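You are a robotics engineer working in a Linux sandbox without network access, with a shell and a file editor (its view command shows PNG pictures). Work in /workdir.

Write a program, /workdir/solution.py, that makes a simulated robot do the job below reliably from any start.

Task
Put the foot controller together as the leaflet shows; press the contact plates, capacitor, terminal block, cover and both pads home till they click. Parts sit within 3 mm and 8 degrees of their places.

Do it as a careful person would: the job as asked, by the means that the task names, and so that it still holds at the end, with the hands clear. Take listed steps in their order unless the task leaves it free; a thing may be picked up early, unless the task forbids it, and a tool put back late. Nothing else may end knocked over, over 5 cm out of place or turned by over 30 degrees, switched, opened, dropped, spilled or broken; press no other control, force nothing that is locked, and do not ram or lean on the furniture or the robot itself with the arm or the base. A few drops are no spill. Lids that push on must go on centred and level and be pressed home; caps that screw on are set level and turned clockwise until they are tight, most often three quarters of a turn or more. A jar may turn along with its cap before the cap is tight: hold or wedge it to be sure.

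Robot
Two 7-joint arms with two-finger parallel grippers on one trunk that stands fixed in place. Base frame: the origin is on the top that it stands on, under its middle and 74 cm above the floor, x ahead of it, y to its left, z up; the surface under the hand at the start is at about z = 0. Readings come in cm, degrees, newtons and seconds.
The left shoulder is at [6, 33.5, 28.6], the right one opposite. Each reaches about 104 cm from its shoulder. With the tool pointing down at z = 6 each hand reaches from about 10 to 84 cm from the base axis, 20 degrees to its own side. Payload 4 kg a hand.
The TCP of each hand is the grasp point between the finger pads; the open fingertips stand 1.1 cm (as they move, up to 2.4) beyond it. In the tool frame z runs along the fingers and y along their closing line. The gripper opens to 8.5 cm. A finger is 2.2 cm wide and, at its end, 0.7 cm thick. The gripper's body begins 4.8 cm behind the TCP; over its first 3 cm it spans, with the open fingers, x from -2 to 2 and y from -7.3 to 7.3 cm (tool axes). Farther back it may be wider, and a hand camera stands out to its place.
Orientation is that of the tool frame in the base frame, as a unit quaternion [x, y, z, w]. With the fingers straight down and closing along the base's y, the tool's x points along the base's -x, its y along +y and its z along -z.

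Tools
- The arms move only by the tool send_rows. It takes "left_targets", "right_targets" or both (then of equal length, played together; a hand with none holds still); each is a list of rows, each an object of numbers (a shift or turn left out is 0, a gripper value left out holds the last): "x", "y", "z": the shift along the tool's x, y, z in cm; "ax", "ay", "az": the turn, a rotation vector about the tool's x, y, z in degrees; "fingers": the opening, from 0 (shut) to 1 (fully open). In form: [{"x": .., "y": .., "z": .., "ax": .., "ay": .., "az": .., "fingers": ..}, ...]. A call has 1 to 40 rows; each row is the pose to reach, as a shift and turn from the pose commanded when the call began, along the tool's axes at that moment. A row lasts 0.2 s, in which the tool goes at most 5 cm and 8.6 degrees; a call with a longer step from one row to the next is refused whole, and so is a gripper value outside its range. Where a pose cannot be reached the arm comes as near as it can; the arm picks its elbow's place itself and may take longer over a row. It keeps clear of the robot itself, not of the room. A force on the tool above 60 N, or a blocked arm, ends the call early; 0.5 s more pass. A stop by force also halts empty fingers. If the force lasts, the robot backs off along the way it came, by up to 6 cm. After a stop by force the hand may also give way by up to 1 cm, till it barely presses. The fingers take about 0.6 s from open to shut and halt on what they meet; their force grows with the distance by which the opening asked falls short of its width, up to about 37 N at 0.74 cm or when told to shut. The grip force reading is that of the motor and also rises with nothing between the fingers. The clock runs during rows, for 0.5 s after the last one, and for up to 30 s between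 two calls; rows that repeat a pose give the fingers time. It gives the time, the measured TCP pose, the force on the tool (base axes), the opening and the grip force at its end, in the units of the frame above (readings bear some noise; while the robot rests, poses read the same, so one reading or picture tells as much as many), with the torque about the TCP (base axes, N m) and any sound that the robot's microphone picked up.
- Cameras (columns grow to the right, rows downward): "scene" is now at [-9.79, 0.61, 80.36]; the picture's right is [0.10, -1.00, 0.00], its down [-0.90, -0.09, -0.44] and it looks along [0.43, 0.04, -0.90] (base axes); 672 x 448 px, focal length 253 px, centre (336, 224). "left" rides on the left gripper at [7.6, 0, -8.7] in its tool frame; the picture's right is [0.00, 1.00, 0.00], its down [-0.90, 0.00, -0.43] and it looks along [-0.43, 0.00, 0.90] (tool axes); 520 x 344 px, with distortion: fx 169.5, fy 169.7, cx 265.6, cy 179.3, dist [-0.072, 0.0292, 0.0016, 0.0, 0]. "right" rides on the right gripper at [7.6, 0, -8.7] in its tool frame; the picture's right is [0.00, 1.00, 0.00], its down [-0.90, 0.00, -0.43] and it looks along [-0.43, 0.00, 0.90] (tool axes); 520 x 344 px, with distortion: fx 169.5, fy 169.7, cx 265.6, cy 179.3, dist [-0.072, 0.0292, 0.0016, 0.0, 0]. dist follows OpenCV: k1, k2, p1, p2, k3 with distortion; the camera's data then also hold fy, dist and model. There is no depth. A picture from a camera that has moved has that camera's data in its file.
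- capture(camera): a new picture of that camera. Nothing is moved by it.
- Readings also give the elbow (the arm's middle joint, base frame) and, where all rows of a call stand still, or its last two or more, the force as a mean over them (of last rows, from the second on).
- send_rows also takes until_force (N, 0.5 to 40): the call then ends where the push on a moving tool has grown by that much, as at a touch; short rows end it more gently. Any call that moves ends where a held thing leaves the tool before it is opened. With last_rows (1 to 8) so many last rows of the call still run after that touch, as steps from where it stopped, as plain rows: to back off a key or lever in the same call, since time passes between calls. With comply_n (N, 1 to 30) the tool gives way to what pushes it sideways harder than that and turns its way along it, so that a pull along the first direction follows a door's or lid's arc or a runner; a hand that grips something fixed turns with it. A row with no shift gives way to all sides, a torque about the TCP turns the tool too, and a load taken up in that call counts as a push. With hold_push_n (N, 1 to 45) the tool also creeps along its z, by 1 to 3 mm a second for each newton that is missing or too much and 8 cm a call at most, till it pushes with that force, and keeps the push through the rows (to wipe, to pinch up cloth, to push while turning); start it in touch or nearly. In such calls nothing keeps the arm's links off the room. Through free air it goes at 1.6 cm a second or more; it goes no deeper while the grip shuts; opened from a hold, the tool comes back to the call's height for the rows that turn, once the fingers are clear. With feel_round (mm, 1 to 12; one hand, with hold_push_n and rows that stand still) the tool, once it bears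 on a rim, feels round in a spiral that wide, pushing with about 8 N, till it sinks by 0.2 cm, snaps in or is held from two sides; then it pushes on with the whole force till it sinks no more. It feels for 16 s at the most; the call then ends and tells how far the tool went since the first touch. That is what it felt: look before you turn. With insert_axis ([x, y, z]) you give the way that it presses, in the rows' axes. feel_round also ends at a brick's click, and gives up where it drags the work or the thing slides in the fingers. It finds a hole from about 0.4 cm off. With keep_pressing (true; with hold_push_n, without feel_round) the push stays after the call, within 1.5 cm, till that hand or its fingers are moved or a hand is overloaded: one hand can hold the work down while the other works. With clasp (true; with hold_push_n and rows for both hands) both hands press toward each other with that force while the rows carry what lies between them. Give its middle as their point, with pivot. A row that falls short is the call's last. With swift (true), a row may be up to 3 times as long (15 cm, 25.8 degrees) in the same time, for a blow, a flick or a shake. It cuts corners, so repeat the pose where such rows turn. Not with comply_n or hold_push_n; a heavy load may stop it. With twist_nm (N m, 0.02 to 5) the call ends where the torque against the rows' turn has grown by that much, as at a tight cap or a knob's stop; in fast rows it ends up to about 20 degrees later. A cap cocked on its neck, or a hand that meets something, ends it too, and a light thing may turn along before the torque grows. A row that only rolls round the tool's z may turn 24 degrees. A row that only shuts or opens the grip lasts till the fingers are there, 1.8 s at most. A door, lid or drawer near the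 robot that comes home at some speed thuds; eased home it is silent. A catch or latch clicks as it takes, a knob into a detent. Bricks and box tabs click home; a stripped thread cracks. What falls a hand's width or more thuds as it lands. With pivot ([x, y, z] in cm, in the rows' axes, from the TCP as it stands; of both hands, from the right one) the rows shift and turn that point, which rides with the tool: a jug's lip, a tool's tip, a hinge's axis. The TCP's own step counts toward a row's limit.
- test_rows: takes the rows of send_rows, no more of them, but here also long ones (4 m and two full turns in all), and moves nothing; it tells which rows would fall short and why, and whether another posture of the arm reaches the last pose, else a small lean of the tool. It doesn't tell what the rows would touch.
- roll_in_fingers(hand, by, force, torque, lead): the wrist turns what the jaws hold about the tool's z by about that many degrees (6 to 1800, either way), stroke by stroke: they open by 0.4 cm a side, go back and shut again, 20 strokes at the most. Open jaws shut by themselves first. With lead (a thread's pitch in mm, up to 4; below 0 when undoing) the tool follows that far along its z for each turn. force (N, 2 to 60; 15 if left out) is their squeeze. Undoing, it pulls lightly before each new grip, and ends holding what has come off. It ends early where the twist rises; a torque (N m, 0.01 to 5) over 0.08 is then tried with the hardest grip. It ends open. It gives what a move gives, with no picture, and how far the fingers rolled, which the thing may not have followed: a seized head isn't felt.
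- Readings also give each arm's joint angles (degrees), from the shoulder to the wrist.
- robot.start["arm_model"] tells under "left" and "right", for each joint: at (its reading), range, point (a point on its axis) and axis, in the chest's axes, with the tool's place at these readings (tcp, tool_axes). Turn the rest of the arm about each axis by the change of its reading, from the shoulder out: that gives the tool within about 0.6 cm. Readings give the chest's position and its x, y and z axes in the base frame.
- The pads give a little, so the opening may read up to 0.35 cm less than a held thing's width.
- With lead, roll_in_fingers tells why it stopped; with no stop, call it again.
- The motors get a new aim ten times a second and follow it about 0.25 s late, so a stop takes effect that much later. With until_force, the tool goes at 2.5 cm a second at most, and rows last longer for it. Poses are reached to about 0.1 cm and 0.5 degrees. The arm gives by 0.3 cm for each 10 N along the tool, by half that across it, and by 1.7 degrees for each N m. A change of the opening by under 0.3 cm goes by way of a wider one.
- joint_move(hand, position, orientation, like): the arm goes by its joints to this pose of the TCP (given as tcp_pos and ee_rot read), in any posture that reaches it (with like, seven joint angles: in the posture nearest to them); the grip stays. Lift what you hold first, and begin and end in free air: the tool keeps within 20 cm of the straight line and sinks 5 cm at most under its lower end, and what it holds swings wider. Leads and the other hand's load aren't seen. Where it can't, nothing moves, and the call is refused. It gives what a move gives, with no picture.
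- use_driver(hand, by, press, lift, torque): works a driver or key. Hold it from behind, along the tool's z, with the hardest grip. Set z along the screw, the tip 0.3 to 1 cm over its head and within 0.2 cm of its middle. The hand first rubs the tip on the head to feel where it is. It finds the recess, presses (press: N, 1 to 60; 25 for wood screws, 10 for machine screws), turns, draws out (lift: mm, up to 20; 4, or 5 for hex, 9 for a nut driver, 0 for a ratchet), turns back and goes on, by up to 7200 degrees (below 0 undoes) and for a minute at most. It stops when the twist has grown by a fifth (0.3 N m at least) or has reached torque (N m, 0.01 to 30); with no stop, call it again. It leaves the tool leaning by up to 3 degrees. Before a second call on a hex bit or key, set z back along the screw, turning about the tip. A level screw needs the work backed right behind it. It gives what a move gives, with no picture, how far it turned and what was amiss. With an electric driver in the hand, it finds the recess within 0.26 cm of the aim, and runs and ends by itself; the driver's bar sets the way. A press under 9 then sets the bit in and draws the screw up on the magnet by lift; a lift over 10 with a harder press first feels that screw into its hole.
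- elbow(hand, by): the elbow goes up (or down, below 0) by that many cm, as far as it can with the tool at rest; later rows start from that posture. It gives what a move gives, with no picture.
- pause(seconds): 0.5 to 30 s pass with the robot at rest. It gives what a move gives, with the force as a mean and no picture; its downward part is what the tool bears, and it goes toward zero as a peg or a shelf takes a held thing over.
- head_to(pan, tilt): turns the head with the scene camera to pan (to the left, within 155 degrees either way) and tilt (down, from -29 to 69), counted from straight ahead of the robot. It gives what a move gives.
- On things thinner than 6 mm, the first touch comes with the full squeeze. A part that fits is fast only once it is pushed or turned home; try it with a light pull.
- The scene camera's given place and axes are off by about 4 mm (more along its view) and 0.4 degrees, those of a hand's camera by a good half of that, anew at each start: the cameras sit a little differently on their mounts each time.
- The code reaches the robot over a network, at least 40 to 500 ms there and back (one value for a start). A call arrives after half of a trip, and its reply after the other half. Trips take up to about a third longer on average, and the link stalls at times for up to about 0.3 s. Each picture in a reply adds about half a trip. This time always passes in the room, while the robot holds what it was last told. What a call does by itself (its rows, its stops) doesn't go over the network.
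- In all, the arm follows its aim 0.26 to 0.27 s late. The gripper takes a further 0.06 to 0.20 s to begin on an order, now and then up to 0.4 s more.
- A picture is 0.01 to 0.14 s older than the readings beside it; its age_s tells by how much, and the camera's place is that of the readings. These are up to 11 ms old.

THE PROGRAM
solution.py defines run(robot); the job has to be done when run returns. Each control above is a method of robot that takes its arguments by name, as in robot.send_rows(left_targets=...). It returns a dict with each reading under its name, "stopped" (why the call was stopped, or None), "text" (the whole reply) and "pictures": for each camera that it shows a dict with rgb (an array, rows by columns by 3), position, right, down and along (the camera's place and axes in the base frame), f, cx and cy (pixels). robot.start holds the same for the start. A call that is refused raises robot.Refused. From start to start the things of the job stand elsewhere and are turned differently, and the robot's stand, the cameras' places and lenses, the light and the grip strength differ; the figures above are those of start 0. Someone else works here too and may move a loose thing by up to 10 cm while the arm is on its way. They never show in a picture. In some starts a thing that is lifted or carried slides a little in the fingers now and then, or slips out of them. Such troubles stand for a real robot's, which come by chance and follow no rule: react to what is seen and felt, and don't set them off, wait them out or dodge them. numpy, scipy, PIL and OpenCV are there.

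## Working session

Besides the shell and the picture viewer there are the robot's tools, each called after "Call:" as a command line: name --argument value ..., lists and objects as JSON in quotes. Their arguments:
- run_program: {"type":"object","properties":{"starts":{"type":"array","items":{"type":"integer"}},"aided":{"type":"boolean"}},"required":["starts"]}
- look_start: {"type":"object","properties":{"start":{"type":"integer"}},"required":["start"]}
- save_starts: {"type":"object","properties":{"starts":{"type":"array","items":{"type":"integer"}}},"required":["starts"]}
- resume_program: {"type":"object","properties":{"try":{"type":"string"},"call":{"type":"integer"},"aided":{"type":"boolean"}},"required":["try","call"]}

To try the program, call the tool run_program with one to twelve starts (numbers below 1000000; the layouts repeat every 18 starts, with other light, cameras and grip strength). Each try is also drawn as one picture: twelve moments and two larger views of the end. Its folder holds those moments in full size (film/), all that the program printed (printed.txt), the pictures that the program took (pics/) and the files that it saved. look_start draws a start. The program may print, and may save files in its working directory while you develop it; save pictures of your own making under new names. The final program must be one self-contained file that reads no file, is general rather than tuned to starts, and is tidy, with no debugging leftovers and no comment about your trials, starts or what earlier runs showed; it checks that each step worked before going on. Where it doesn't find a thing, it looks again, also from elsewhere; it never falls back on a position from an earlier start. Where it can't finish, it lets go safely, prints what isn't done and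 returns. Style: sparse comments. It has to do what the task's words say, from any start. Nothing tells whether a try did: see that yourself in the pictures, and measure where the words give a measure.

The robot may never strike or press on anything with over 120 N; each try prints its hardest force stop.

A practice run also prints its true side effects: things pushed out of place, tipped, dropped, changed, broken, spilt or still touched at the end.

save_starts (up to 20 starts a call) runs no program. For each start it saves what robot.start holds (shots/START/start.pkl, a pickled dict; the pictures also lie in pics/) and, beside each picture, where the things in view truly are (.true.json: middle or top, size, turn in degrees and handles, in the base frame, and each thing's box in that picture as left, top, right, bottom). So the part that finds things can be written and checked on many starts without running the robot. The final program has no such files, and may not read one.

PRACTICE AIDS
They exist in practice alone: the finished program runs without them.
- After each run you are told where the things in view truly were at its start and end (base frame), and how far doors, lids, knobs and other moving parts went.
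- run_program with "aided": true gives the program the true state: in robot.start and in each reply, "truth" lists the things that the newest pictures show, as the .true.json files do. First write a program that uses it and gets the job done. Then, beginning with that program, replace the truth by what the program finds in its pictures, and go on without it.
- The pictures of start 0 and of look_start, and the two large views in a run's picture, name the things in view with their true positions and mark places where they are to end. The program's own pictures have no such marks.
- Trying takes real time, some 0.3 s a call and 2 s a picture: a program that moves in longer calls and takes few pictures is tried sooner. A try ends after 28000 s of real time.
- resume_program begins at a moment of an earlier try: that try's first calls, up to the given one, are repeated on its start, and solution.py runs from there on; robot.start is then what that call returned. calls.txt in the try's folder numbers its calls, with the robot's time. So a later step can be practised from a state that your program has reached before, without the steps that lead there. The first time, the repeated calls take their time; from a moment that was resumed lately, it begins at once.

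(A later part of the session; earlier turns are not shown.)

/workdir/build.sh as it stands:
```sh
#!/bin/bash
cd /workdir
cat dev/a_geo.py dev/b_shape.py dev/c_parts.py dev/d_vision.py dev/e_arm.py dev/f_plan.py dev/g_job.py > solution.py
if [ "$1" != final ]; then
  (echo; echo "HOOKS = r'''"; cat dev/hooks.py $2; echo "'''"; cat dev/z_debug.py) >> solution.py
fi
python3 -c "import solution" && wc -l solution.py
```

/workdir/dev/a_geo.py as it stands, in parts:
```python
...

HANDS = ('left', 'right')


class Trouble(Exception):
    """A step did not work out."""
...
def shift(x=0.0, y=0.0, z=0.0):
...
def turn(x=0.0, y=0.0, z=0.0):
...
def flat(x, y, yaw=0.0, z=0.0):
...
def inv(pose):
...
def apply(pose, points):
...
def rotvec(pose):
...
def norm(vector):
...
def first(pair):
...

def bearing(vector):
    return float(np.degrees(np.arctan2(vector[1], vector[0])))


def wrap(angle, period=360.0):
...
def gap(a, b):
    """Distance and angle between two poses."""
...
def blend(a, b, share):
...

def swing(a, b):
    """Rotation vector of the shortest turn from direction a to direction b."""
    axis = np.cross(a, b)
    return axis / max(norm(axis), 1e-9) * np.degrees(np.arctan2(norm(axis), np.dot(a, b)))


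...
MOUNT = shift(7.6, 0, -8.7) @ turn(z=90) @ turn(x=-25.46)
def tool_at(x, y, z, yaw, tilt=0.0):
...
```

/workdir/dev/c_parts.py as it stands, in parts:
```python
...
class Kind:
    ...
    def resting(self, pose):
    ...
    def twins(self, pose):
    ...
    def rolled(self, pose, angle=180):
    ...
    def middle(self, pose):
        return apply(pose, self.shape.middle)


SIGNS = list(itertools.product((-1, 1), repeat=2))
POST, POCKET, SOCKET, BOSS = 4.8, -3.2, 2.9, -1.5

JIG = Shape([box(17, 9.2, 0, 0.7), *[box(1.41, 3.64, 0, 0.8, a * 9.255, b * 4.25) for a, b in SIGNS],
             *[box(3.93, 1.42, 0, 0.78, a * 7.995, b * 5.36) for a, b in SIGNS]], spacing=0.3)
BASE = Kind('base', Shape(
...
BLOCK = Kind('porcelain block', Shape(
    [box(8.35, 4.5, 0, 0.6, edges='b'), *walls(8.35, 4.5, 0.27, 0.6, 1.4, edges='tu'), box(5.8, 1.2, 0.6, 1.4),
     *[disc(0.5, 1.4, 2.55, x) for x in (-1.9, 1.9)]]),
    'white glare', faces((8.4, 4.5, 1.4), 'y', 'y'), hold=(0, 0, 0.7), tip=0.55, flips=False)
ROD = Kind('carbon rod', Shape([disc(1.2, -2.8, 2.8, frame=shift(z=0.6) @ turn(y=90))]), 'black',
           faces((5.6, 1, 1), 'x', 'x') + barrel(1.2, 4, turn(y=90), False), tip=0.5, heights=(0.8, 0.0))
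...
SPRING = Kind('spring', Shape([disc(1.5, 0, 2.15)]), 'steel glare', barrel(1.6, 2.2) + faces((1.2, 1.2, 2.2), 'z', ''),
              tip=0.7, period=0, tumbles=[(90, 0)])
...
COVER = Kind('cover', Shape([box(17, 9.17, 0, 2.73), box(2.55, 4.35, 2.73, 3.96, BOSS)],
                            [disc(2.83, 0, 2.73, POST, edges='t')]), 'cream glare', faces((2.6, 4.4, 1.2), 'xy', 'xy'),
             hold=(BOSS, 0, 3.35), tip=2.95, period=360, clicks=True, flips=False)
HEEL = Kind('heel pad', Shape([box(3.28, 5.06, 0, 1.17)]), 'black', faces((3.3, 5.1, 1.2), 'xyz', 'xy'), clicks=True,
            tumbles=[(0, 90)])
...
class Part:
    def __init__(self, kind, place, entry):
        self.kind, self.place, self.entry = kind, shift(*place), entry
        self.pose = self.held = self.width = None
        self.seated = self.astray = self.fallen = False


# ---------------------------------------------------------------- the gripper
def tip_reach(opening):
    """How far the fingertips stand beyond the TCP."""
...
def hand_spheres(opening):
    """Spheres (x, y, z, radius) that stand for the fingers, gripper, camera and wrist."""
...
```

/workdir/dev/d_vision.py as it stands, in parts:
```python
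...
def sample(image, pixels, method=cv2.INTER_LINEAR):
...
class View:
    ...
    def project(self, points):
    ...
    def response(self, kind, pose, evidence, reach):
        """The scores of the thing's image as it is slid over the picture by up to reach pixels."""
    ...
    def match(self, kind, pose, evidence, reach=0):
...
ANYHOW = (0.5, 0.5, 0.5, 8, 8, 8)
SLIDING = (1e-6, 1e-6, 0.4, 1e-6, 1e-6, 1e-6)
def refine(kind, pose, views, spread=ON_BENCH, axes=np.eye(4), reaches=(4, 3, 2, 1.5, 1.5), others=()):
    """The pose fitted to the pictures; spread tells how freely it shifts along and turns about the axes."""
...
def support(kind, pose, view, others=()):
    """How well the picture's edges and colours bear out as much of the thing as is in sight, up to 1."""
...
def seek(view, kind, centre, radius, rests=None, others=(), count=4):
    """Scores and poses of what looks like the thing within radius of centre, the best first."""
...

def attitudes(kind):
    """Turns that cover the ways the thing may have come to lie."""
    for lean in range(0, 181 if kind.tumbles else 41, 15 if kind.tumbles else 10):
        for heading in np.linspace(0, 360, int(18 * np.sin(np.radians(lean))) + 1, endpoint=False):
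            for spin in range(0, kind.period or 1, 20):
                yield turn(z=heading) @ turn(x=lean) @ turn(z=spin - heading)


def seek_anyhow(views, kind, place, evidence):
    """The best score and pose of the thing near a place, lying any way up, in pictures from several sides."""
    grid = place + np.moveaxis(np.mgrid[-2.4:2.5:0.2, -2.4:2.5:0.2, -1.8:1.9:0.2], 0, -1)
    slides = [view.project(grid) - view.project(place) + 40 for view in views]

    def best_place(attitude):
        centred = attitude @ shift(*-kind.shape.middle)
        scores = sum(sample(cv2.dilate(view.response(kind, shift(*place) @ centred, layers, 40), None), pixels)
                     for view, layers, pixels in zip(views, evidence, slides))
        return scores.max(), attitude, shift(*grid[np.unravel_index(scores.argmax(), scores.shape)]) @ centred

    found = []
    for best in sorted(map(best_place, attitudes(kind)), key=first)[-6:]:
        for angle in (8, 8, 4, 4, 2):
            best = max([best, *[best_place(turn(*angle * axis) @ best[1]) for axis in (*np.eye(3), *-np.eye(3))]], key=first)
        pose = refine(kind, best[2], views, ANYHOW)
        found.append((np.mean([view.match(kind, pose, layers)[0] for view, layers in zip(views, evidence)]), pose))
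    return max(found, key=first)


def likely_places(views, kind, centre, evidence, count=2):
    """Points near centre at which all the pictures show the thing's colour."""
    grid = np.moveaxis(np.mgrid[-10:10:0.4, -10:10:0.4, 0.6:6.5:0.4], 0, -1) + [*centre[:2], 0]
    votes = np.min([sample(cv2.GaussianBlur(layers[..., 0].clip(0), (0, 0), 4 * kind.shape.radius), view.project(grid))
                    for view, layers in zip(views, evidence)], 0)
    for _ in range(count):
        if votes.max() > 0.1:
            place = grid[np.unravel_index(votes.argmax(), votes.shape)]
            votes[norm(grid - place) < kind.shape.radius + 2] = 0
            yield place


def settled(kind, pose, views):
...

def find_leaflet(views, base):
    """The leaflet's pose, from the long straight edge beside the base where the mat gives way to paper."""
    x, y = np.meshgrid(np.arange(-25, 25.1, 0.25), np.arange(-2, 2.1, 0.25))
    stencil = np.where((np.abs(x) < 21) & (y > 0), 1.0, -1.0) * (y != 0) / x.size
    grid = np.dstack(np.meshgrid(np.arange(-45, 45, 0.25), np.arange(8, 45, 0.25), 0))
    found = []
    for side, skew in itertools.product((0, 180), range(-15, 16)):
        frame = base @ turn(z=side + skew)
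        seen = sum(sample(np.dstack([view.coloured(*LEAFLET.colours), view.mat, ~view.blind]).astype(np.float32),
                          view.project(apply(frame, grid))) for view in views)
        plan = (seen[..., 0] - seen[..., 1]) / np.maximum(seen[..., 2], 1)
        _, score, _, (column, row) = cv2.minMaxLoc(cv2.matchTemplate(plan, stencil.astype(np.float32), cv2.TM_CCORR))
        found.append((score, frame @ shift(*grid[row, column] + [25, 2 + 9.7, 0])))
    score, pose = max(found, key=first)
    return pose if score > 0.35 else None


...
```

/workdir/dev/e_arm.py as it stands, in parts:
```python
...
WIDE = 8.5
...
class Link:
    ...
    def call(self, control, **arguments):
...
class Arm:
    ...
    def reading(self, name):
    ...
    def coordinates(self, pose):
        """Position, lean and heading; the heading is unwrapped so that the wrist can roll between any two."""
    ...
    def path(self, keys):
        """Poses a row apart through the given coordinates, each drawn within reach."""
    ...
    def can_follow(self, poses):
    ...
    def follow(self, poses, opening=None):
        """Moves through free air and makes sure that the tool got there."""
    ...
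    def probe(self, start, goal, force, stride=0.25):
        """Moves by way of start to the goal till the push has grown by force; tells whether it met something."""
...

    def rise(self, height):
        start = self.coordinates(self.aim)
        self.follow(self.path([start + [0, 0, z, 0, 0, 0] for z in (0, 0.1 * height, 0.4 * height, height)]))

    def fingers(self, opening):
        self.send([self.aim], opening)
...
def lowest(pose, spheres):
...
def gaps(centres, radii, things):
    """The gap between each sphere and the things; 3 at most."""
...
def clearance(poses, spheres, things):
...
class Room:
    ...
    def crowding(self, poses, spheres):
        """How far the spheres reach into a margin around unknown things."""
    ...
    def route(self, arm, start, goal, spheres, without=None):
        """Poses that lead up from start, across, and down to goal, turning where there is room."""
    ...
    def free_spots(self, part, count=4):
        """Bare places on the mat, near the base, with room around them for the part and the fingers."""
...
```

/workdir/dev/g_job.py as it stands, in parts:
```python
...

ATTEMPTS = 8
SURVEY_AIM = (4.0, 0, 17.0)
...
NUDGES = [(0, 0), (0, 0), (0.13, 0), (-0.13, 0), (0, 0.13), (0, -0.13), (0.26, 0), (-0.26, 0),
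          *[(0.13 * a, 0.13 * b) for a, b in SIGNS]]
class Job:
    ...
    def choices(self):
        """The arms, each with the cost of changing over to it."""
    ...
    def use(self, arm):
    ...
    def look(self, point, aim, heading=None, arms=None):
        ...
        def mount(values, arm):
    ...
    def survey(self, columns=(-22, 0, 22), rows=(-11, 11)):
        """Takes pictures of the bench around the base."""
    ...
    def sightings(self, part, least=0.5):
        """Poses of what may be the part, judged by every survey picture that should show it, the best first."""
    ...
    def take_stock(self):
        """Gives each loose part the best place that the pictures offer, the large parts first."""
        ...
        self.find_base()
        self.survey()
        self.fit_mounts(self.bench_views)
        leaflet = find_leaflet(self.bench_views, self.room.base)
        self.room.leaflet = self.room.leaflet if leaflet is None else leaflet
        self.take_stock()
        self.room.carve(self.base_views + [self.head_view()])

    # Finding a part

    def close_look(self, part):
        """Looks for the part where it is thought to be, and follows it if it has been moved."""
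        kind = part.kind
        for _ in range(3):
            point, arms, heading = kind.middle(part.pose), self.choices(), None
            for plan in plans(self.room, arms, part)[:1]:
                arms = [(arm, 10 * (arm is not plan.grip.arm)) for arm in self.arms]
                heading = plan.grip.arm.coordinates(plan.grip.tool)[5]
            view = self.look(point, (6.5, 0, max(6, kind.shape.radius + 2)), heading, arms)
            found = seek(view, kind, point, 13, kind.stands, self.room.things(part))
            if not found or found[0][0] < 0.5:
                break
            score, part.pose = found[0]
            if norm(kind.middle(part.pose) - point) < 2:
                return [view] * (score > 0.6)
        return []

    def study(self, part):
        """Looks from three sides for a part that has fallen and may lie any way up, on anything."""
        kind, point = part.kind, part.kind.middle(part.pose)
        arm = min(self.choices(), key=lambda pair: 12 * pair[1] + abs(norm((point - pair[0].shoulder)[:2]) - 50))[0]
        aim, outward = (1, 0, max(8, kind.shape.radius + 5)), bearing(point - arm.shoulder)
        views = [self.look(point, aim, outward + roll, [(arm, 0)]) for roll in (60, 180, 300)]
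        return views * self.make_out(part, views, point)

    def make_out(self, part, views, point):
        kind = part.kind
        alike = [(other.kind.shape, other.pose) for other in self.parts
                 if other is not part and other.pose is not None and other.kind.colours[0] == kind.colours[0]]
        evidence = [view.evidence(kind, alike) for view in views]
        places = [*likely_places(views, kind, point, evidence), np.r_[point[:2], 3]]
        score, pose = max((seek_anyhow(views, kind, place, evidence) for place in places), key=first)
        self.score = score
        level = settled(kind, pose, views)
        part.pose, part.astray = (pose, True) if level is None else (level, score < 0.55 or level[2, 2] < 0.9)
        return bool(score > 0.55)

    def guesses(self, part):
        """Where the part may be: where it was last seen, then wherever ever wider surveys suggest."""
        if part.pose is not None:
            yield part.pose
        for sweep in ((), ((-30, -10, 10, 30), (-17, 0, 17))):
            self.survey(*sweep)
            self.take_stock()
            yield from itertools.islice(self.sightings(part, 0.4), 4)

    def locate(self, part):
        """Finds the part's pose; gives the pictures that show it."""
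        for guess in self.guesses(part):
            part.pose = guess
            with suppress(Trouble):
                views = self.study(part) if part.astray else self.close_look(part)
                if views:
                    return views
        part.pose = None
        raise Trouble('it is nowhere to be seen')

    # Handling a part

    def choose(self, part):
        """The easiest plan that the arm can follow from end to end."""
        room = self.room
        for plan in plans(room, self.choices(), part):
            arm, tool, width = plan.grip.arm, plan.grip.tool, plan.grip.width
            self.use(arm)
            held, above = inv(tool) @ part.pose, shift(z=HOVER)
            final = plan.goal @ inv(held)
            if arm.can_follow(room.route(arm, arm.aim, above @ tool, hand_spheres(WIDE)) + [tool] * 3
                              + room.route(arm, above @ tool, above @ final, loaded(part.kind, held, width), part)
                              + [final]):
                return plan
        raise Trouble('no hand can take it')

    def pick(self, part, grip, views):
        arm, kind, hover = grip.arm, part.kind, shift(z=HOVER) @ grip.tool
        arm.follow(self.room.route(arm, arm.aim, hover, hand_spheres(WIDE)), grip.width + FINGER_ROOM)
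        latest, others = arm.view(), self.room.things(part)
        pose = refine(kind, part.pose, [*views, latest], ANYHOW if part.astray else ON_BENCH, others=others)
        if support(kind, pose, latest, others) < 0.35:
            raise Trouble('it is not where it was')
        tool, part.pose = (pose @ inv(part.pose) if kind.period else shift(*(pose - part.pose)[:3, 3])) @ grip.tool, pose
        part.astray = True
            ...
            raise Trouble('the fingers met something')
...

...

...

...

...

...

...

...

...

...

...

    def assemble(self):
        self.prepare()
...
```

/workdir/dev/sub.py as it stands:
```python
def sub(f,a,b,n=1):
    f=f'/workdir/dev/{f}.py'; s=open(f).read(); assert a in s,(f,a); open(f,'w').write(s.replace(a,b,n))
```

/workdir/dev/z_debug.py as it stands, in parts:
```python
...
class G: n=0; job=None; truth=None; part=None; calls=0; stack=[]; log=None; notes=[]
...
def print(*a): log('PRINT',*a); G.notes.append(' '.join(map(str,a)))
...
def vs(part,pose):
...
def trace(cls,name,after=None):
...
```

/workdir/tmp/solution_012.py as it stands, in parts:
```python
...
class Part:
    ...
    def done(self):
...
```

```bash
cd /workdir && cp -r dev dev_bak1 && cat > dev/f_plan.py <<'EOF'


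# ---------------------------------------------------------------- planning

# A fitting grip takes the part to its seat; any other only brings it nearer or turns it more upright.
Grip = namedtuple('Grip', 'cost tool pinch opening fitting')
Plan = namedtuple('Plan', 'cost arm grip goal')
FINGER_ROOM = 1.2
HOVER = 3.5
DETOUR = 8.0


def approach(tool, distance):
    """Where the tool starts down from so that the fingers pass on both sides of a part."""
    way = UP - tool[2, 1] * tool[:3, 1]
    return shift(*distance * way / norm(way)) @ tool


def tool_across(closing, tilt):
    tool = tool_at(0, 0, 0, bearing(closing) - 90, tilt)
    return turn(*swing(tool[:3, 1], closing)) @ tool


def loaded(kind, held, opening):
    points = apply(held, kind.shape.points[::4])
    return np.vstack([hand_spheres(opening), np.c_[points, np.zeros(len(points))]])


def lean_cost(tool):
    lean = angle_between(-UP, tool[:3, 2])
    return 0.5 * (lean / 10) ** 1.5 if lean < 70 else np.inf


def pose_cost(room, arm, tool, spheres, part=None, least=0.08):
    """How awkward it is to come down to a pose; infinite if that can't be done."""
    poses = [approach(tool, distance) for distance in (0, 1.5, HOVER)]
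    strain = max(arm.strain(poses[0]), arm.strain(poses[-1]))
    if strain > 1:
        return np.inf
    space = min(clearance(poses, spheres, room.things(part)), clearance(poses, spheres, room.robot) / 3)
    if space < least:
        return np.inf
    return 2 * strain ** 4 + lean_cost(tool) + 3 * max(0.8 - space, 0) + 2 * room.crowding(poses, spheres)


def fitting_grips(part):
    kind, pose = part.kind, part.pose
    pinches = [pinch for pinch in kind.pinches if pinch.fitting]
    for pinch, tilt in itertools.product(pinches, range(-56, 57, 8)):
        tips = inv(pose) @ tool_across(pose[:3, :3] @ pinch.closing, tilt)
        tips[:3, 3] = *(kind.hold + 1.7 * tips[:3, 2])[:2], kind.tip + 1.1 * abs(tips[2, 0])
        tool, opening = pose @ tips @ shift(z=-tip_reach(pinch.width)), pinch.width + FINGER_ROOM
        if angle_between(-UP, tips[:3, 2]) < 25 and abs(tool[2, 1]) < 0.45 and lowest(tool, hand_spheres(opening)) > 0.05:
            yield Grip(0.3 * any(other.width > pinch.width for other in pinches), tool, pinch, opening, True)


def landings(kind, held):
    """Costs and ways to rest a held part on the bench, the best first."""
    tools = [(rest @ inv(held), rest) for rest in kind.rests]
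    return sorted(((lean_cost(tool) + 20 * (1 - rest[2, 2]), rest) for tool, rest in tools
                   if abs(tool[2, 1]) < 0.2 and np.isfinite(lean_cost(tool))), key=first)


def moving_grips(room, part):
    """For each pinch and tilt, the grip that has the best bite on the part and room for the fingers."""
    kind, pose, things = part.kind, part.pose, room.things(part)
    lattice = np.mgrid[-1.5:1.6:0.3, 0:1, -1.4:1.5:0.2].reshape(3, -1).T
    cube = np.mgrid[-1:1.1:0.5, -1:1.1:0.5, -1:1.1:0.5].reshape(3, -1).T
    for pinch, tilt in itertools.product(kind.pinches, range(-64, 65, 8)):
        tips = shift(*apply(pose, kind.hold)) @ tool_across(pose[:3, :3] @ pinch.closing, tilt)
        held = inv(tips) @ pose
        rests = landings(kind, held) if abs(tips[2, 1]) < 0.75 and np.isfinite(lean_cost(tips)) else []
        if not rests:
            continue
        patch = apply(held, kind.hold + cube * pinch.extent) - lattice[:, None]
        bite = np.minimum(1.1 - np.abs(patch[..., 0]), -patch[..., 2]).max(1)
        offsets, bite = lattice[bite > 0.3] - [0, 0, tip_reach(pinch.width)], bite[bite > 0.3]

        def space(frame, extra, obstacles, bench=0.0):
            spheres = hand_spheres(pinch.width + extra)
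            centres = apply(frame, offsets[:, None] + spheres[:, :3])
            return np.minimum(gaps(centres, spheres[:, 3], obstacles), centres[..., 2] - spheres[:, 3] - bench).min(1)

        costs = (4 * np.maximum(1 - bite, 0) + 0.5 * np.abs(offsets[:, 0])
                 + 10 * np.maximum(0.1 - space(rests[0][1] @ inv(held), 0, []), 0))
        costs[space(tips, 0.3, [(kind.shape, pose)]) < 0.05] = np.inf
        for extra, penalty in ((FINGER_ROOM, 0), (FINGER_ROOM / 2, 2)):
            free = np.minimum(space(tips, extra, things), space(approach(tips, 1.5), extra, things))
            total = np.where(free > 0.09, costs + 4 * np.maximum(0.3 - free, 0), np.inf)
            if np.isfinite(total.min()):
                tool = tips @ shift(*offsets[total.argmin()])
                yield Grip(DETOUR + penalty + total.min(), tool, pinch, pinch.width + extra, False)


def seats(room, arm, part, held, width):
    """Costs and poses at which the held part can go onto its seat, the best first."""
    spheres = hand_spheres(width + 0.8)
    return ranked((pose_cost(room, arm, shift(z=0.7) @ pose @ inv(held), spheres, part), pose)
                  for pose in part.kind.twins(room.base @ part.place))


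def lay_bys(room, arm, part, held, width, spots):
    """Costs and poses at which the held part can be set down on the mat, the best first."""
    spheres = loaded(part.kind, held, width + FINGER_ROOM)
    poses = [flat(*spot[:2], yaw) @ shift(*-part.kind.middle(rest)[:2]) @ rest
             for _, rest in landings(part.kind, held)[:1] for spot in spots for yaw in range(0, 360, 30)]
    return ranked((pose_cost(room, arm, shift(z=0.7) @ pose @ inv(held), spheres, part) + 20 * (1 - pose[2, 2]), pose)
                  for pose in poses)


def plans(room, arms, part, grips):
    """Ways to take the part and set it down, the easiest first. Each arm comes with a cost for using it."""
    found, spots = [], list(room.free_spots(part))
    for cost, arm, grip in ranked((grip.cost + bias + pose_cost(room, arm, grip.tool, hand_spheres(grip.opening), part),
                                   arm, grip) for grip in grips for arm, bias in arms):
        if len(found) >= 16 and cost > min(found, key=first).cost - 1:
            break
        load = room, arm, part, inv(grip.tool) @ part.pose, grip.pinch.width
        found += [Plan(cost + more, arm, grip, goal) for more, goal in
                  (seats(*load) if grip.fitting else lay_bys(*load, spots))[:1]]
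    return ranked(found)


def all_plans(room, arms, part):
    direct = plans(room, arms, part, fitting_grips(part))
    yield from (plan for plan in direct if plan.cost < DETOUR)
    yield from ranked([plan for plan in direct if plan.cost >= DETOUR] + plans(room, arms, part, moving_grips(room, part)))


def lookouts(room, arms, point, aim, heading):
    """Arms and poses from which the point is seen at aim in the tool's frame, the easiest first."""
    found, spheres = [], hand_spheres(WIDE)
    for (arm, bias), yaw, tilt in itertools.product(arms, range(0, 360, 15), range(-45, 46, 15)):
        pose = tool_at(*point, yaw, tilt) @ shift(*np.negative(aim))
        if lowest(pose, spheres) > 3:
            wanted = arm.coordinates(arm.aim)[5] if heading is None else heading
            cost = pose_cost(room, arm, pose, spheres, least=0.6) + bias + abs(arm.coordinates(pose)[5] - wanted) / 40
            found.append((cost, arm, pose))
    return ranked(found)


def squared(kind, pinch, held):
    """The part's pose in the tool's frame once the fingers have centred it and turned its faces to theirs."""
    hold = apply(held, kind.hold)
    squaring = turn(*swing(held[:3, :3] @ pinch.closing, [0, 1, 0]))
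    return shift(hold[0], 0, hold[2]) @ squaring @ shift(*-hold) @ held
EOF
python3 - <<'EOF'
exec(open('dev/sub.py').read())
sub('a_geo',"HANDS = ('left', 'right')\n","HANDS = ('left', 'right')\nUP = np.array([0.0, 0.0, 1.0])\n")
sub('a_geo','''def bearing(''','''def ranked(options):
    """The options of finite cost, the cheapest first; each begins with its cost."""
    return sorted((option for option in options if np.isfinite(option[0])), key=first)


def bearing(''')
sub('a_geo','''def swing(a, b):
    """Rotation vector of the shortest turn from direction a to direction b."""
    axis = np.cross(a, b)
    return axis / max(norm(axis), 1e-9) * np.degrees(np.arctan2(norm(axis), np.dot(a, b)))
''','''def angle_between(a, b):
    return float(np.degrees(np.arccos(np.clip(np.dot(a, b) / norm(a) / norm(b), -1, 1))))


def swing(a, b):
    """Rotation vector of the shortest turn from direction a to direction b."""
    axis = np.cross(a, b)
    return axis / max(norm(axis), 1e-9) * angle_between(a, b)
''')
sub('c_parts',"        self.seated = self.astray = self.fallen = False\n","        self.seated = self.astray = self.fallen = False\n        self.misses = []\n")
s=open('dev/d_vision.py').read()
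a=s.index('def attitudes(kind)'); b=s.index('def find_leaflet')
s=s[:a]+'''def attitudes(kind):
    """Turns that cover the ways the thing may have come to lie."""
    for lean in range(0, 91 if kind.flips else 181, 15) if kind.tumbles else range(0, 41, 10):
        for heading in np.linspace(0, 360, int(18 * np.sin(np.radians(lean))) + 1, endpoint=False):
            for spin in range(0, kind.period or 1, 20):
                yield turn(z=heading) @ turn(x=lean) @ turn(z=spin - heading)


def rated(views, kind, pose, evidence):
    pose = refine(kind, pose, views, ANYHOW)
    return np.mean([view.match(kind, pose, layers)[0] for view, layers in zip(views, evidence)]), pose


def seek_anyhow(views, kind, place, evidence):
    """The best score and pose of the thing near a place, lying any way up, in pictures from several sides."""
    grid = place + np.moveaxis(np.mgrid[-2.4:2.5:0.2, -2.4:2.5:0.2, -1.8:1.9:0.2], 0, -1)
    slides = [view.project(grid) - view.project(place) + 40 for view in views]

    def best_place(attitude):
        centred = attitude @ shift(*-kind.shape.middle)
        scores = sum(sample(cv2.dilate(view.response(kind, shift(*place) @ centred, layers, 40), None), pixels)
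                     for view, layers, pixels in zip(views, evidence, slides))
        return scores.max(), attitude, shift(*grid[np.unravel_index(scores.argmax(), scores.shape)]) @ centred

    found = []
    for best in sorted(map(best_place, attitudes(kind)), key=first)[-4:]:
        for angle in (8, 8, 4, 4, 2):
            best = max([best, *[best_place(turn(*angle * axis) @ best[1]) for axis in (*np.eye(3), *-np.eye(3))]], key=first)
        found.append(rated(views, kind, best[2], evidence))
    return max(found, key=first)


def likely_places(views, kind, centre, evidence, count=2):
    """Points near centre at which all the pictures show the thing's colour."""
    grid = np.moveaxis(np.mgrid[-10:10:0.4, -10:10:0.4, 0.6:6.5:0.4], 0, -1) + [*centre[:2], 0]
    votes = np.min([sample(cv2.GaussianBlur(layers[..., 0].clip(0), (0, 0), 4 * kind.shape.radius), view.project(grid))
                    for view, layers in zip(views, evidence)], 0)
    for _ in range(count):
        if votes.max() > 0.1:
            place = grid[np.unravel_index(votes.argmax(), votes.shape)]
            votes[norm(grid - place) < kind.shape.radius + 2] = 0
            yield place


def likeliest_twin(kind, pose, before):
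    """Of the poses that look alike, one that is level where it can be and has toppled least since before."""
    if kind is ROD:
        return kind.rolled(pose, bearing([pose[2, 2], -pose[2, 1]]))
    away = turn(z=bearing(kind.middle(pose) - kind.middle(before)))[:3, 0]
    if kind.flips and pose[:3, 2] @ (before[:3, 2] + 0.3 * away) < 0:
        pose = kind.rolled(pose)
    return pose if kind.period else pose @ turn(z=bearing([pose[2, 1], -pose[2, 0]]))


def settled(kind, pose, views):
    """The pose, made exact if the thing rests on the bench."""
    for rest in kind.stands + kind.rests:
        up, middle = pose[:3, :3] @ rest[2, :3], kind.middle(pose)
        if up[2] > 0.97 and abs(middle[2] - kind.middle(rest)[2]) < 0.25:
            level = shift(*middle[:2], kind.middle(rest)[2]) @ turn(*swing(up, UP)) @ shift(*-middle) @ pose
            return refine(kind, level, views)
    return pose


def make_out(views, kind, guess, alike):
    """The best score and pose of a thing that may lie any way up, on anything, near the guess."""
    evidence, centre = [view.evidence(kind, alike) for view in views], kind.middle(guess)
    score, pose = rated(views, kind, guess, evidence)
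    for place in [*likely_places(views, kind, centre, evidence), np.r_[centre[:2], 3]]:
        if score < 0.85:
            score, pose = max((score, pose), seek_anyhow(views, kind, place, evidence), key=first)
    return score, settled(kind, likeliest_twin(kind, pose, guess), views)


'''+s[b:]
open('dev/d_vision.py','w').write(s)

s=open('dev/g_job.py').read()
a=s.index('    # Finding a part'); b=s.index('    def assemble')
s=s[:a]+'''    # Finding a part

    def close_look(self, part):
        """Looks for the part where it is thought to stand, and follows it if it has been moved."""
        kind = part.kind
        for _ in range(3):
            point, arms, heading = kind.middle(part.pose), self.choices(), None
            for plan in plans(self.room, arms, part, fitting_grips(part))[:1]:
                arms = [(arm, 10 * (arm is not plan.arm)) for arm in self.arms]
                heading = plan.arm.coordinates(plan.grip.tool)[5]
            view = self.look(point, (6.5, 0, max(6, kind.shape.radius + 2)), heading, arms)
            found = seek(view, kind, point, 13, kind.stands, self.room.things(part))
            if not found or found[0][0] < 0.5:
                break
            score, part.pose = found[0]
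            if norm(kind.middle(part.pose) - point) < 2:
                return [view] if score > 0.6 else []
        return []

    def study(self, part):
        """Looks from three sides for a part that may have fallen or been knocked."""
        kind, point = part.kind, part.kind.middle(part.pose)
        arm = min(self.choices(), key=lambda pair: 12 * pair[1] + abs(norm((point - pair[0].shoulder)[:2]) - 50))[0]
        aim, outward = (1, 0, max(8, kind.shape.radius + 5)), bearing(point - arm.shoulder)
        views = [self.look(point, aim, outward + roll, [(arm, 0)]) for roll in (60, 180, 300)]
        alike = [(other.kind.shape, other.pose) for other in self.parts
                 if other is not part and other.pose is not None and other.kind.colours[0] == kind.colours[0]]
        score, part.pose = make_out(views, kind, part.pose, alike)
        return views if score > 0.5 else []

    def guesses(self, part):
        """Where the part may be: where it was last seen, then wherever ever wider surveys suggest."""
        if part.pose is not None:
            yield part.pose
        for sweep in ((), ((-30, -10, 10, 30), (-17, 0, 17))):
            self.survey(*sweep)
            self.take_stock()
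            yield from itertools.islice(self.sightings(part, 0.4), 4)

    def locate(self, part):
        """Finds the part's pose; gives the pictures that show it."""
        for guess in self.guesses(part):
            part.pose = guess
            with suppress(Trouble):
                views = self.study(part) if part.astray else self.close_look(part)
                if views:
                    return views
        part.pose = None
        raise Trouble('it is nowhere to be seen')

    # Handling a part

    def choose(self, part):
        """The easiest plan that has not failed before and that the arm can follow from end to end."""
        room = self.room
        for plan in all_plans(room, self.choices(), part):
            arm, tool = plan.arm, plan.grip.tool
            if any(np.less(gap(tool, miss), (1, 12)).all() for miss in part.misses):
                continue
            self.use(arm)
            held, above = inv(tool) @ part.pose, approach(tool, HOVER)
            final, spheres = plan.goal @ inv(held), loaded(part.kind, held, plan.grip.pinch.width)
            if arm.can_follow(room.route(arm, arm.aim, above, hand_spheres(WIDE)) + [tool] * 3
                              + room.route(arm, above, approach(final, HOVER), spheres, part) + [final]):
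                return plan
        raise Trouble('no hand can take it')

    def pick(self, part, grip, views):
        arm, kind, others = self.arm, part.kind, self.room.things(part)
        arm.follow(self.room.route(arm, arm.aim, approach(grip.tool, HOVER), hand_spheres(WIDE)), grip.opening)
        latest = arm.view()
        pose = part.pose if part.astray else refine(kind, part.pose, [*views, latest], others=others)
        if support(kind, pose, latest, others) < (0.15 if part.astray else 0.35):
            raise Trouble('it is not where it was')
        tool = (pose @ inv(part.pose) if kind.period else shift(*(pose - part.pose)[:3, 3])) @ grip.tool
        part.pose, part.astray = pose, True
        part.misses.append(tool)
        if arm.probe(approach(tool, HOVER - 0.5), tool, 6, 0.5) and gap(arm.pose, tool)[0] > 0.35:
            raise Trouble('the fingers met something')
        arm.fingers(0)
        if abs(arm.opening - grip.pinch.width) > 0.35:
            raise Trouble('the fingers missed it')
        part.held, part.width, part.misses = squared(kind, grip.pinch, inv(arm.pose) @ pose), grip.pinch.width, []

    def holds(self, part):
        return part.held is not None and abs(self.arm.opening - part.width) < 0.35

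    def carry(self, part, goal, height):
        arm, hover = self.arm, shift(z=height) @ goal @ inv(part.held)
        lift = [shift(z=share * HOVER) @ arm.aim for share in (0.1, 0.4, 1)]
        arm.follow(lift + self.room.route(arm, lift[-1], hover, loaded(part.kind, part.held, part.width), part))
        if not self.holds(part):
            raise Trouble('it slipped out')

    def check_slide(self, part):
        """Sees how far the part has slid down in the fingers."""
        view = self.arm.view()
        pose = self.arm.pose @ part.held
        slid = (pose - refine(part.kind, pose, [view], SLIDING))[2, 3] - 0.05
        if slid > 0.2:
            part.held = inv(self.arm.pose) @ shift(z=-slid) @ pose

    def insert(self, part, seat):
        """Lowers the part onto its seat, trying a little to each side where it catches."""
        arm, kind, catches = self.arm, part.kind, self.link.catches
        for count, nudge in enumerate(NUDGES):
            tool = seat @ inv(part.held)
            target = shift(*apply(turn(z=arm.coordinates(tool)[5]), [*nudge, 0])) @ tool
            arm.probe(shift(z=part.entry + 0.5) @ target, shift(z=-1.0) @ target, 10 if kind.clicks else 3)
            if self.link.catches > catches:
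                return
            if not self.holds(part):
                raise Trouble('it slipped out')
            if (arm.pose - tool)[2, 3] < (0.2 if kind.clicks else min(part.entry / 2, 0.55)):
                return
            arm.follow([shift(z=part.entry + 0.9) @ target])
            if count == 1:
                self.check_slide(part)
        raise Trouble('it does not go in')

    def set_down(self, part, goal):
        self.carry(part, goal, 1.2)
        tool = goal @ inv(part.held)
        self.arm.probe(shift(z=1) @ tool, shift(z=-1) @ tool, 3)
        self.release(part, goal)

    def release(self, part, pose):
        arm = self.arm
        part.held, part.pose = None, pose
        arm.fingers(arm.opening + 0.8)
        arm.follow([approach(arm.aim, share * (HOVER + 1)) for share in (0.1, 0.4, 1)])

    def press(self, part):
        """Pushes on the top of a part with the shut fingers."""
        arm, room, spheres = self.arm, self.room, hand_spheres(0)
        top = apply(room.base @ part.place, [*part.kind.hold[:2], part.kind.shape.size[2] + tip_reach(0)])
        hover = min((shift(z=3) @ tool_at(*top, yaw) for yaw in range(0, 360, 15)),
                    key=lambda pose: pose_cost(room, arm, pose, spheres) + gap(pose, arm.aim)[1] / 90)
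        arm.follow(room.route(arm, arm.aim, hover, spheres), 0)
        arm.probe(shift(z=-0.5) @ hover, shift(z=-5) @ hover, 16)
        arm.follow([blend(arm.aim, hover, share) for share in (0.3, 1)])

    def clicking(self, part):
        """The parts up to this one that have a catch."""
        return [each for each in self.parts[:self.parts.index(part) + 1] if each.kind.clicks]

    def secure(self, part):
        """Presses on the parts with a catch, the latest first, till all their catches hold."""
        clicking = self.clicking(part)
        for each in reversed(clicking):
            if self.link.catches < len(clicking):
                self.press(each)
            if each.kind in (COVER, HEEL):
                break
        if self.link.catches < len(clicking):
            if part.fallen and part.kind.clicks and part.kind.flips:
                part.pose = part.kind.rolled(part.pose)
                raise Trouble('it does not click and may be upside down')
            raise Trouble('a catch does not hold')

    def inspect(self, part):
        """Makes sure from two sides that the part sits in its place."""
        kind, seat, others = part.kind, part.pose, self.room.things(part)
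        views = [self.look(kind.middle(seat), aim, arms=[(self.arm, 0)]) for aim in ((1, 0, 6), (10, 0, 6))]
        pose = refine(kind, seat, views, ANYHOW, others=others)
        seen = np.mean([support(kind, pose, view, others) for view in views]) > (0.66 if kind is SPRING else 0.5)
        if not seen or kind.offset(pose, seat) > 0.35:
            raise Trouble('it does not sit in its place')

    def fell_home(self, part):
        """Tells whether the part has dropped into its seat or into that of its twin."""
        kind, base = part.kind, self.room.base
        offset, twin, seat = min(((kind.offset(part.pose, base @ each.place), each, base @ each.place)
                                  for each in self.parts if each.kind is kind and not each.seated), key=first)
        if self.link.catches >= len(self.clicking(part)) if kind.clicks else offset < 0.25 and kind is not BLOCK:
            part.place, twin.place, part.pose = twin.place, part.place, seat
            return True
        return False

    def fit(self, part):
        views = self.locate(part)
        if not self.fell_home(part):
            plan = self.choose(part)
            self.pick(part, plan.grip, views)
            if not plan.grip.fitting:
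                return self.set_down(part, plan.goal)
            self.carry(part, plan.goal, part.entry + 0.9)
            self.insert(part, plan.goal)
            self.release(part, plan.goal)
            self.secure(part)
            if not part.kind.clicks:
                self.inspect(part)
        part.seated = True

    def let_go(self, part):
        """Frees the hand: what it still holds is set down on the mat."""
        arm, room = self.arm, self.room
        self.link.call('pause', seconds=1)
        if self.holds(part):
            with suppress(Trouble):
                for _, goal in lay_bys(room, arm, part, part.held, part.width, list(room.free_spots(part)))[:1]:
                    return self.set_down(part, goal)
        if self.holds(part):
            with suppress(Trouble):
                arm.probe(arm.aim, shift(z=-arm.aim[2, 3]) @ arm.aim, 3)
        if part.held is not None:
            part.pose, part.fallen = part.kind.resting(arm.pose @ part.held), True
        self.release(part, part.pose)

'''+s[b:]
s=s.replace('ATTEMPTS = 8','ATTEMPTS = 12')
open('dev/g_job.py','w').write(s)
sub('c_parts','''        return apply(pose, self.shape.middle)
''','''        return apply(pose, self.shape.middle)

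    def offset(self, pose, seat):
        """How far a pose is from a seat, with 12 degrees counted as 0.35 cm."""
        axes = [0] if self is ROD else [0, 2] if self.period else [2]
        skew = max(abs(wrap(angle_between(pose[:3, axis], seat[:3, axis]), 180)) for axis in axes)
        return max(norm(self.middle(pose) - self.middle(seat)), skew * 0.35 / 12)
''')
sub('e_arm','''    def rise(self, height):
        start = self.coordinates(self.aim)
        self.follow(self.path([start + [0, 0, z, 0, 0, 0] for z in (0, 0.1 * height, 0.4 * height, height)]))

''','')
sub('f_plan',"def space(frame, extra, obstacles, bench=0.0):","def space(frame, extra, obstacles):")
sub('f_plan',"spheres[:, 3] - bench).min(1)","spheres[:, 3]).min(1)")
EOF
cat > dev/hooks.py <<'EOF'
trace(Job,'calibrate'); trace(Job,'survey')
trace(Job,'fit_mounts',lambda s,r,*a:f'{s.room.base[:3,3]} {bearing(s.room.base[:3,0]):.2f} '+' '.join(f'{x.mount[:3,3]} {rotvec(inv(MOUNT)@x.mount)}' for x in s.arms))
trace(Job,'take_stock',lambda s,r,*a:[p.kind.name for p in s.parts if p.pose is None])
trace(Job,'close_look',lambda s,r,p:f'{p.kind.name} {bool(r)} v{G.n} '+vs(p,p.pose))
_mo=make_out
def make_out(*a):
    r=_mo(*a); G.score=r[0]; return r
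trace(Job,'study',lambda s,r,p:f'{p.kind.name} {bool(r)} {G.score:.2f} v{G.n} '+vs(p,p.pose))
trace(Job,'choose',lambda s,r,p:f'{r.arm.hand} cost {r.cost:.1f} w {r.grip.pinch.width} o {r.grip.opening:.1f} fit {r.grip.fitting} lean {angle_between(-UP,r.grip.tool[:3,2]):.0f}>{angle_between(-UP,(r.goal@inv(p.pose)@r.grip.tool)[:3,2]):.0f} up {r.goal[2,2]:.0f}')
trace(Job,'pick',lambda s,r,*a:''); trace(Job,'insert'); trace(Job,'release'); trace(Job,'inspect'); trace(Job,'secure'); trace(Job,'press',lambda s,r,p:p.kind.name)
trace(Job,'fell_home',lambda s,r,p:r) if 0 else 0
trace(Job,'let_go',lambda s,r,p:vs(p,p.pose)[:26])
trace(Job,'check_slide',lambda s,r,p,*a:f'v{G.n} '+vs(p,s.arm.pose@p.held))
trace(Job,'carry',lambda s,r,p,*a:f' open {s.arm.opening} F {s.arm.reading("grip_force")}')
trace(Arm,'probe',lambda s,r,start,goal,*a:f'{r} {G.job.room.base[:3,:3].T@(s.pose-goal)[:3,3]}')
_fh=Job.fell_home
def fell_home(s,p):
    r=_fh(s,p)
    if r: print('FELL HOME',p.kind.name)
    return r
Job.fell_home=fell_home
EOF
./build.sh; rm -f tmp/mo_*; (timeout 560 python3 tmp/t17.py '016_start2' > tmp/o2.txt 2>&1 & timeout 560 python3 tmp/t17.py '016_start7' > tmp/o7.txt 2>&1; wait); cat tmp/o2.txt tmp/o7.txt
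```

```text
1507 solution.py
016_start2 17 porcelain s0.83 e0.18 L4/4 r c1 w4.5 o1.2 fit 0>4 up1 t21+0
016_start2 31 carbon ro s0.73 e0.06 L1/95 r c13 w5.6 o1.2 relay 1>0 up1 t14+3
016_start2 48 carbon ro s0.82 e0.12 L0/11 r c3 w5.6 o1.2 fit 0>0 up1 t13+0
016_start2 61 contact p s0.90 e0.16 L47/46 r c12 w0.8 o1.2 relay 16>31 up1 t8+5
016_start2 75 contact p s0.83 e0.22 L74/74 l c21 w3.8 o1.2 relay 16>58 up1 t23+4
016_start2 89 porcelain s0.69 e0.08 L30/31 r c13 w5.6 o1.2 relay 8>22 up1 t15+3
016_start2 103 terminal  s0.80 e0.08 L0/0 r c0 w2.6 o1.2 fit 0>0 up1 t22+0
016_start2 110 capacitor s0.93 e0.04 L0/180 r c3 w1.4 o1.2 fit 0>0 up1 t7+0
016_start2 126 spring s0.61 e0.13 L9/0 r c5 w1.6 o1.2 fit 17>10 up1 t5+0
016_start2 152 plunger s0.76 e0.08 L75/75 l c10 w2.6 o1.2 fit 56>19 up1 t9+20
016_start2 178 cover s0.95 e0.06 L23/24 r c2 w2.6 o1.2 fit 8>15 up1 t14+0
016_start2 202 heel pad s0.83 e0.06 L1/0 r c1 w5.1 o1.2 fit 0>1 up1 t28+0
016_start2 209 toe pad s0.98 e0.14 L0/0 r c1 w3.5 o1.2 fit 0>0 up1 t2+1
016_start7 17 porcelain s0.83 e0.12 L5/5 l c1 w4.5 o1.2 fit 0>5 up1 t20+0
016_start7 26 carbon ro s0.74 e0.18 L10/15 l c14 w1.2 o1.2 relay 0>10 up1 t14+3
016_start7 38 carbon ro s0.77 e0.11 L0/34 l c3 w5.6 o1.2 fit 0>0 up1 t14+0
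016_start7 55 contact p s0.85 e0.18 L50/55 l c16 w3.8 o1.2 relay 32>18 up1 t8+3
016_start7 69 contact p s0.74 e0.11 L1/180 l c1 w3.8 o1.2 fit 1>0 up1 t24+0
016_start7 83 porcelain s0.59 e0.04 L30/31 l c12 w5.6 o1.2 relay 8>22 up1 t11+3
016_start7 97 terminal  s0.75 e0.11 L14/18 l c4 w1.4 o1.2 fit 16>2 up1 t22+0
016_start7 104 capacitor s0.84 e0.07 L49/50 l c14 w2.6 o1.2 relay 33>17 up1 t23+5
016_start7 118 spring s0.58 e0.07 L90/90 l c21 w1.6 o1.2 relay 48>42 up1 t5+9
016_start7 136 plunger s0.67 e0.14 L92/92 l c21 w2.6 o1.2 relay 40>52 up1 t6+19
016_start7 161 cover s0.93 e0.08 L4/4 l c0 w4.4 o1.2 fit 4>0 up1 t39+0
016_start7 183 heel pad s0.72 e0.10 L1/0 l c1 w5.1 o1.2 fit 0>1 up1 t28+0
016_start7 190 toe pad s0.91 e0.16 L0/0 l c2 w3.5 o1.2 fit 0>0 up1 t2+1
```

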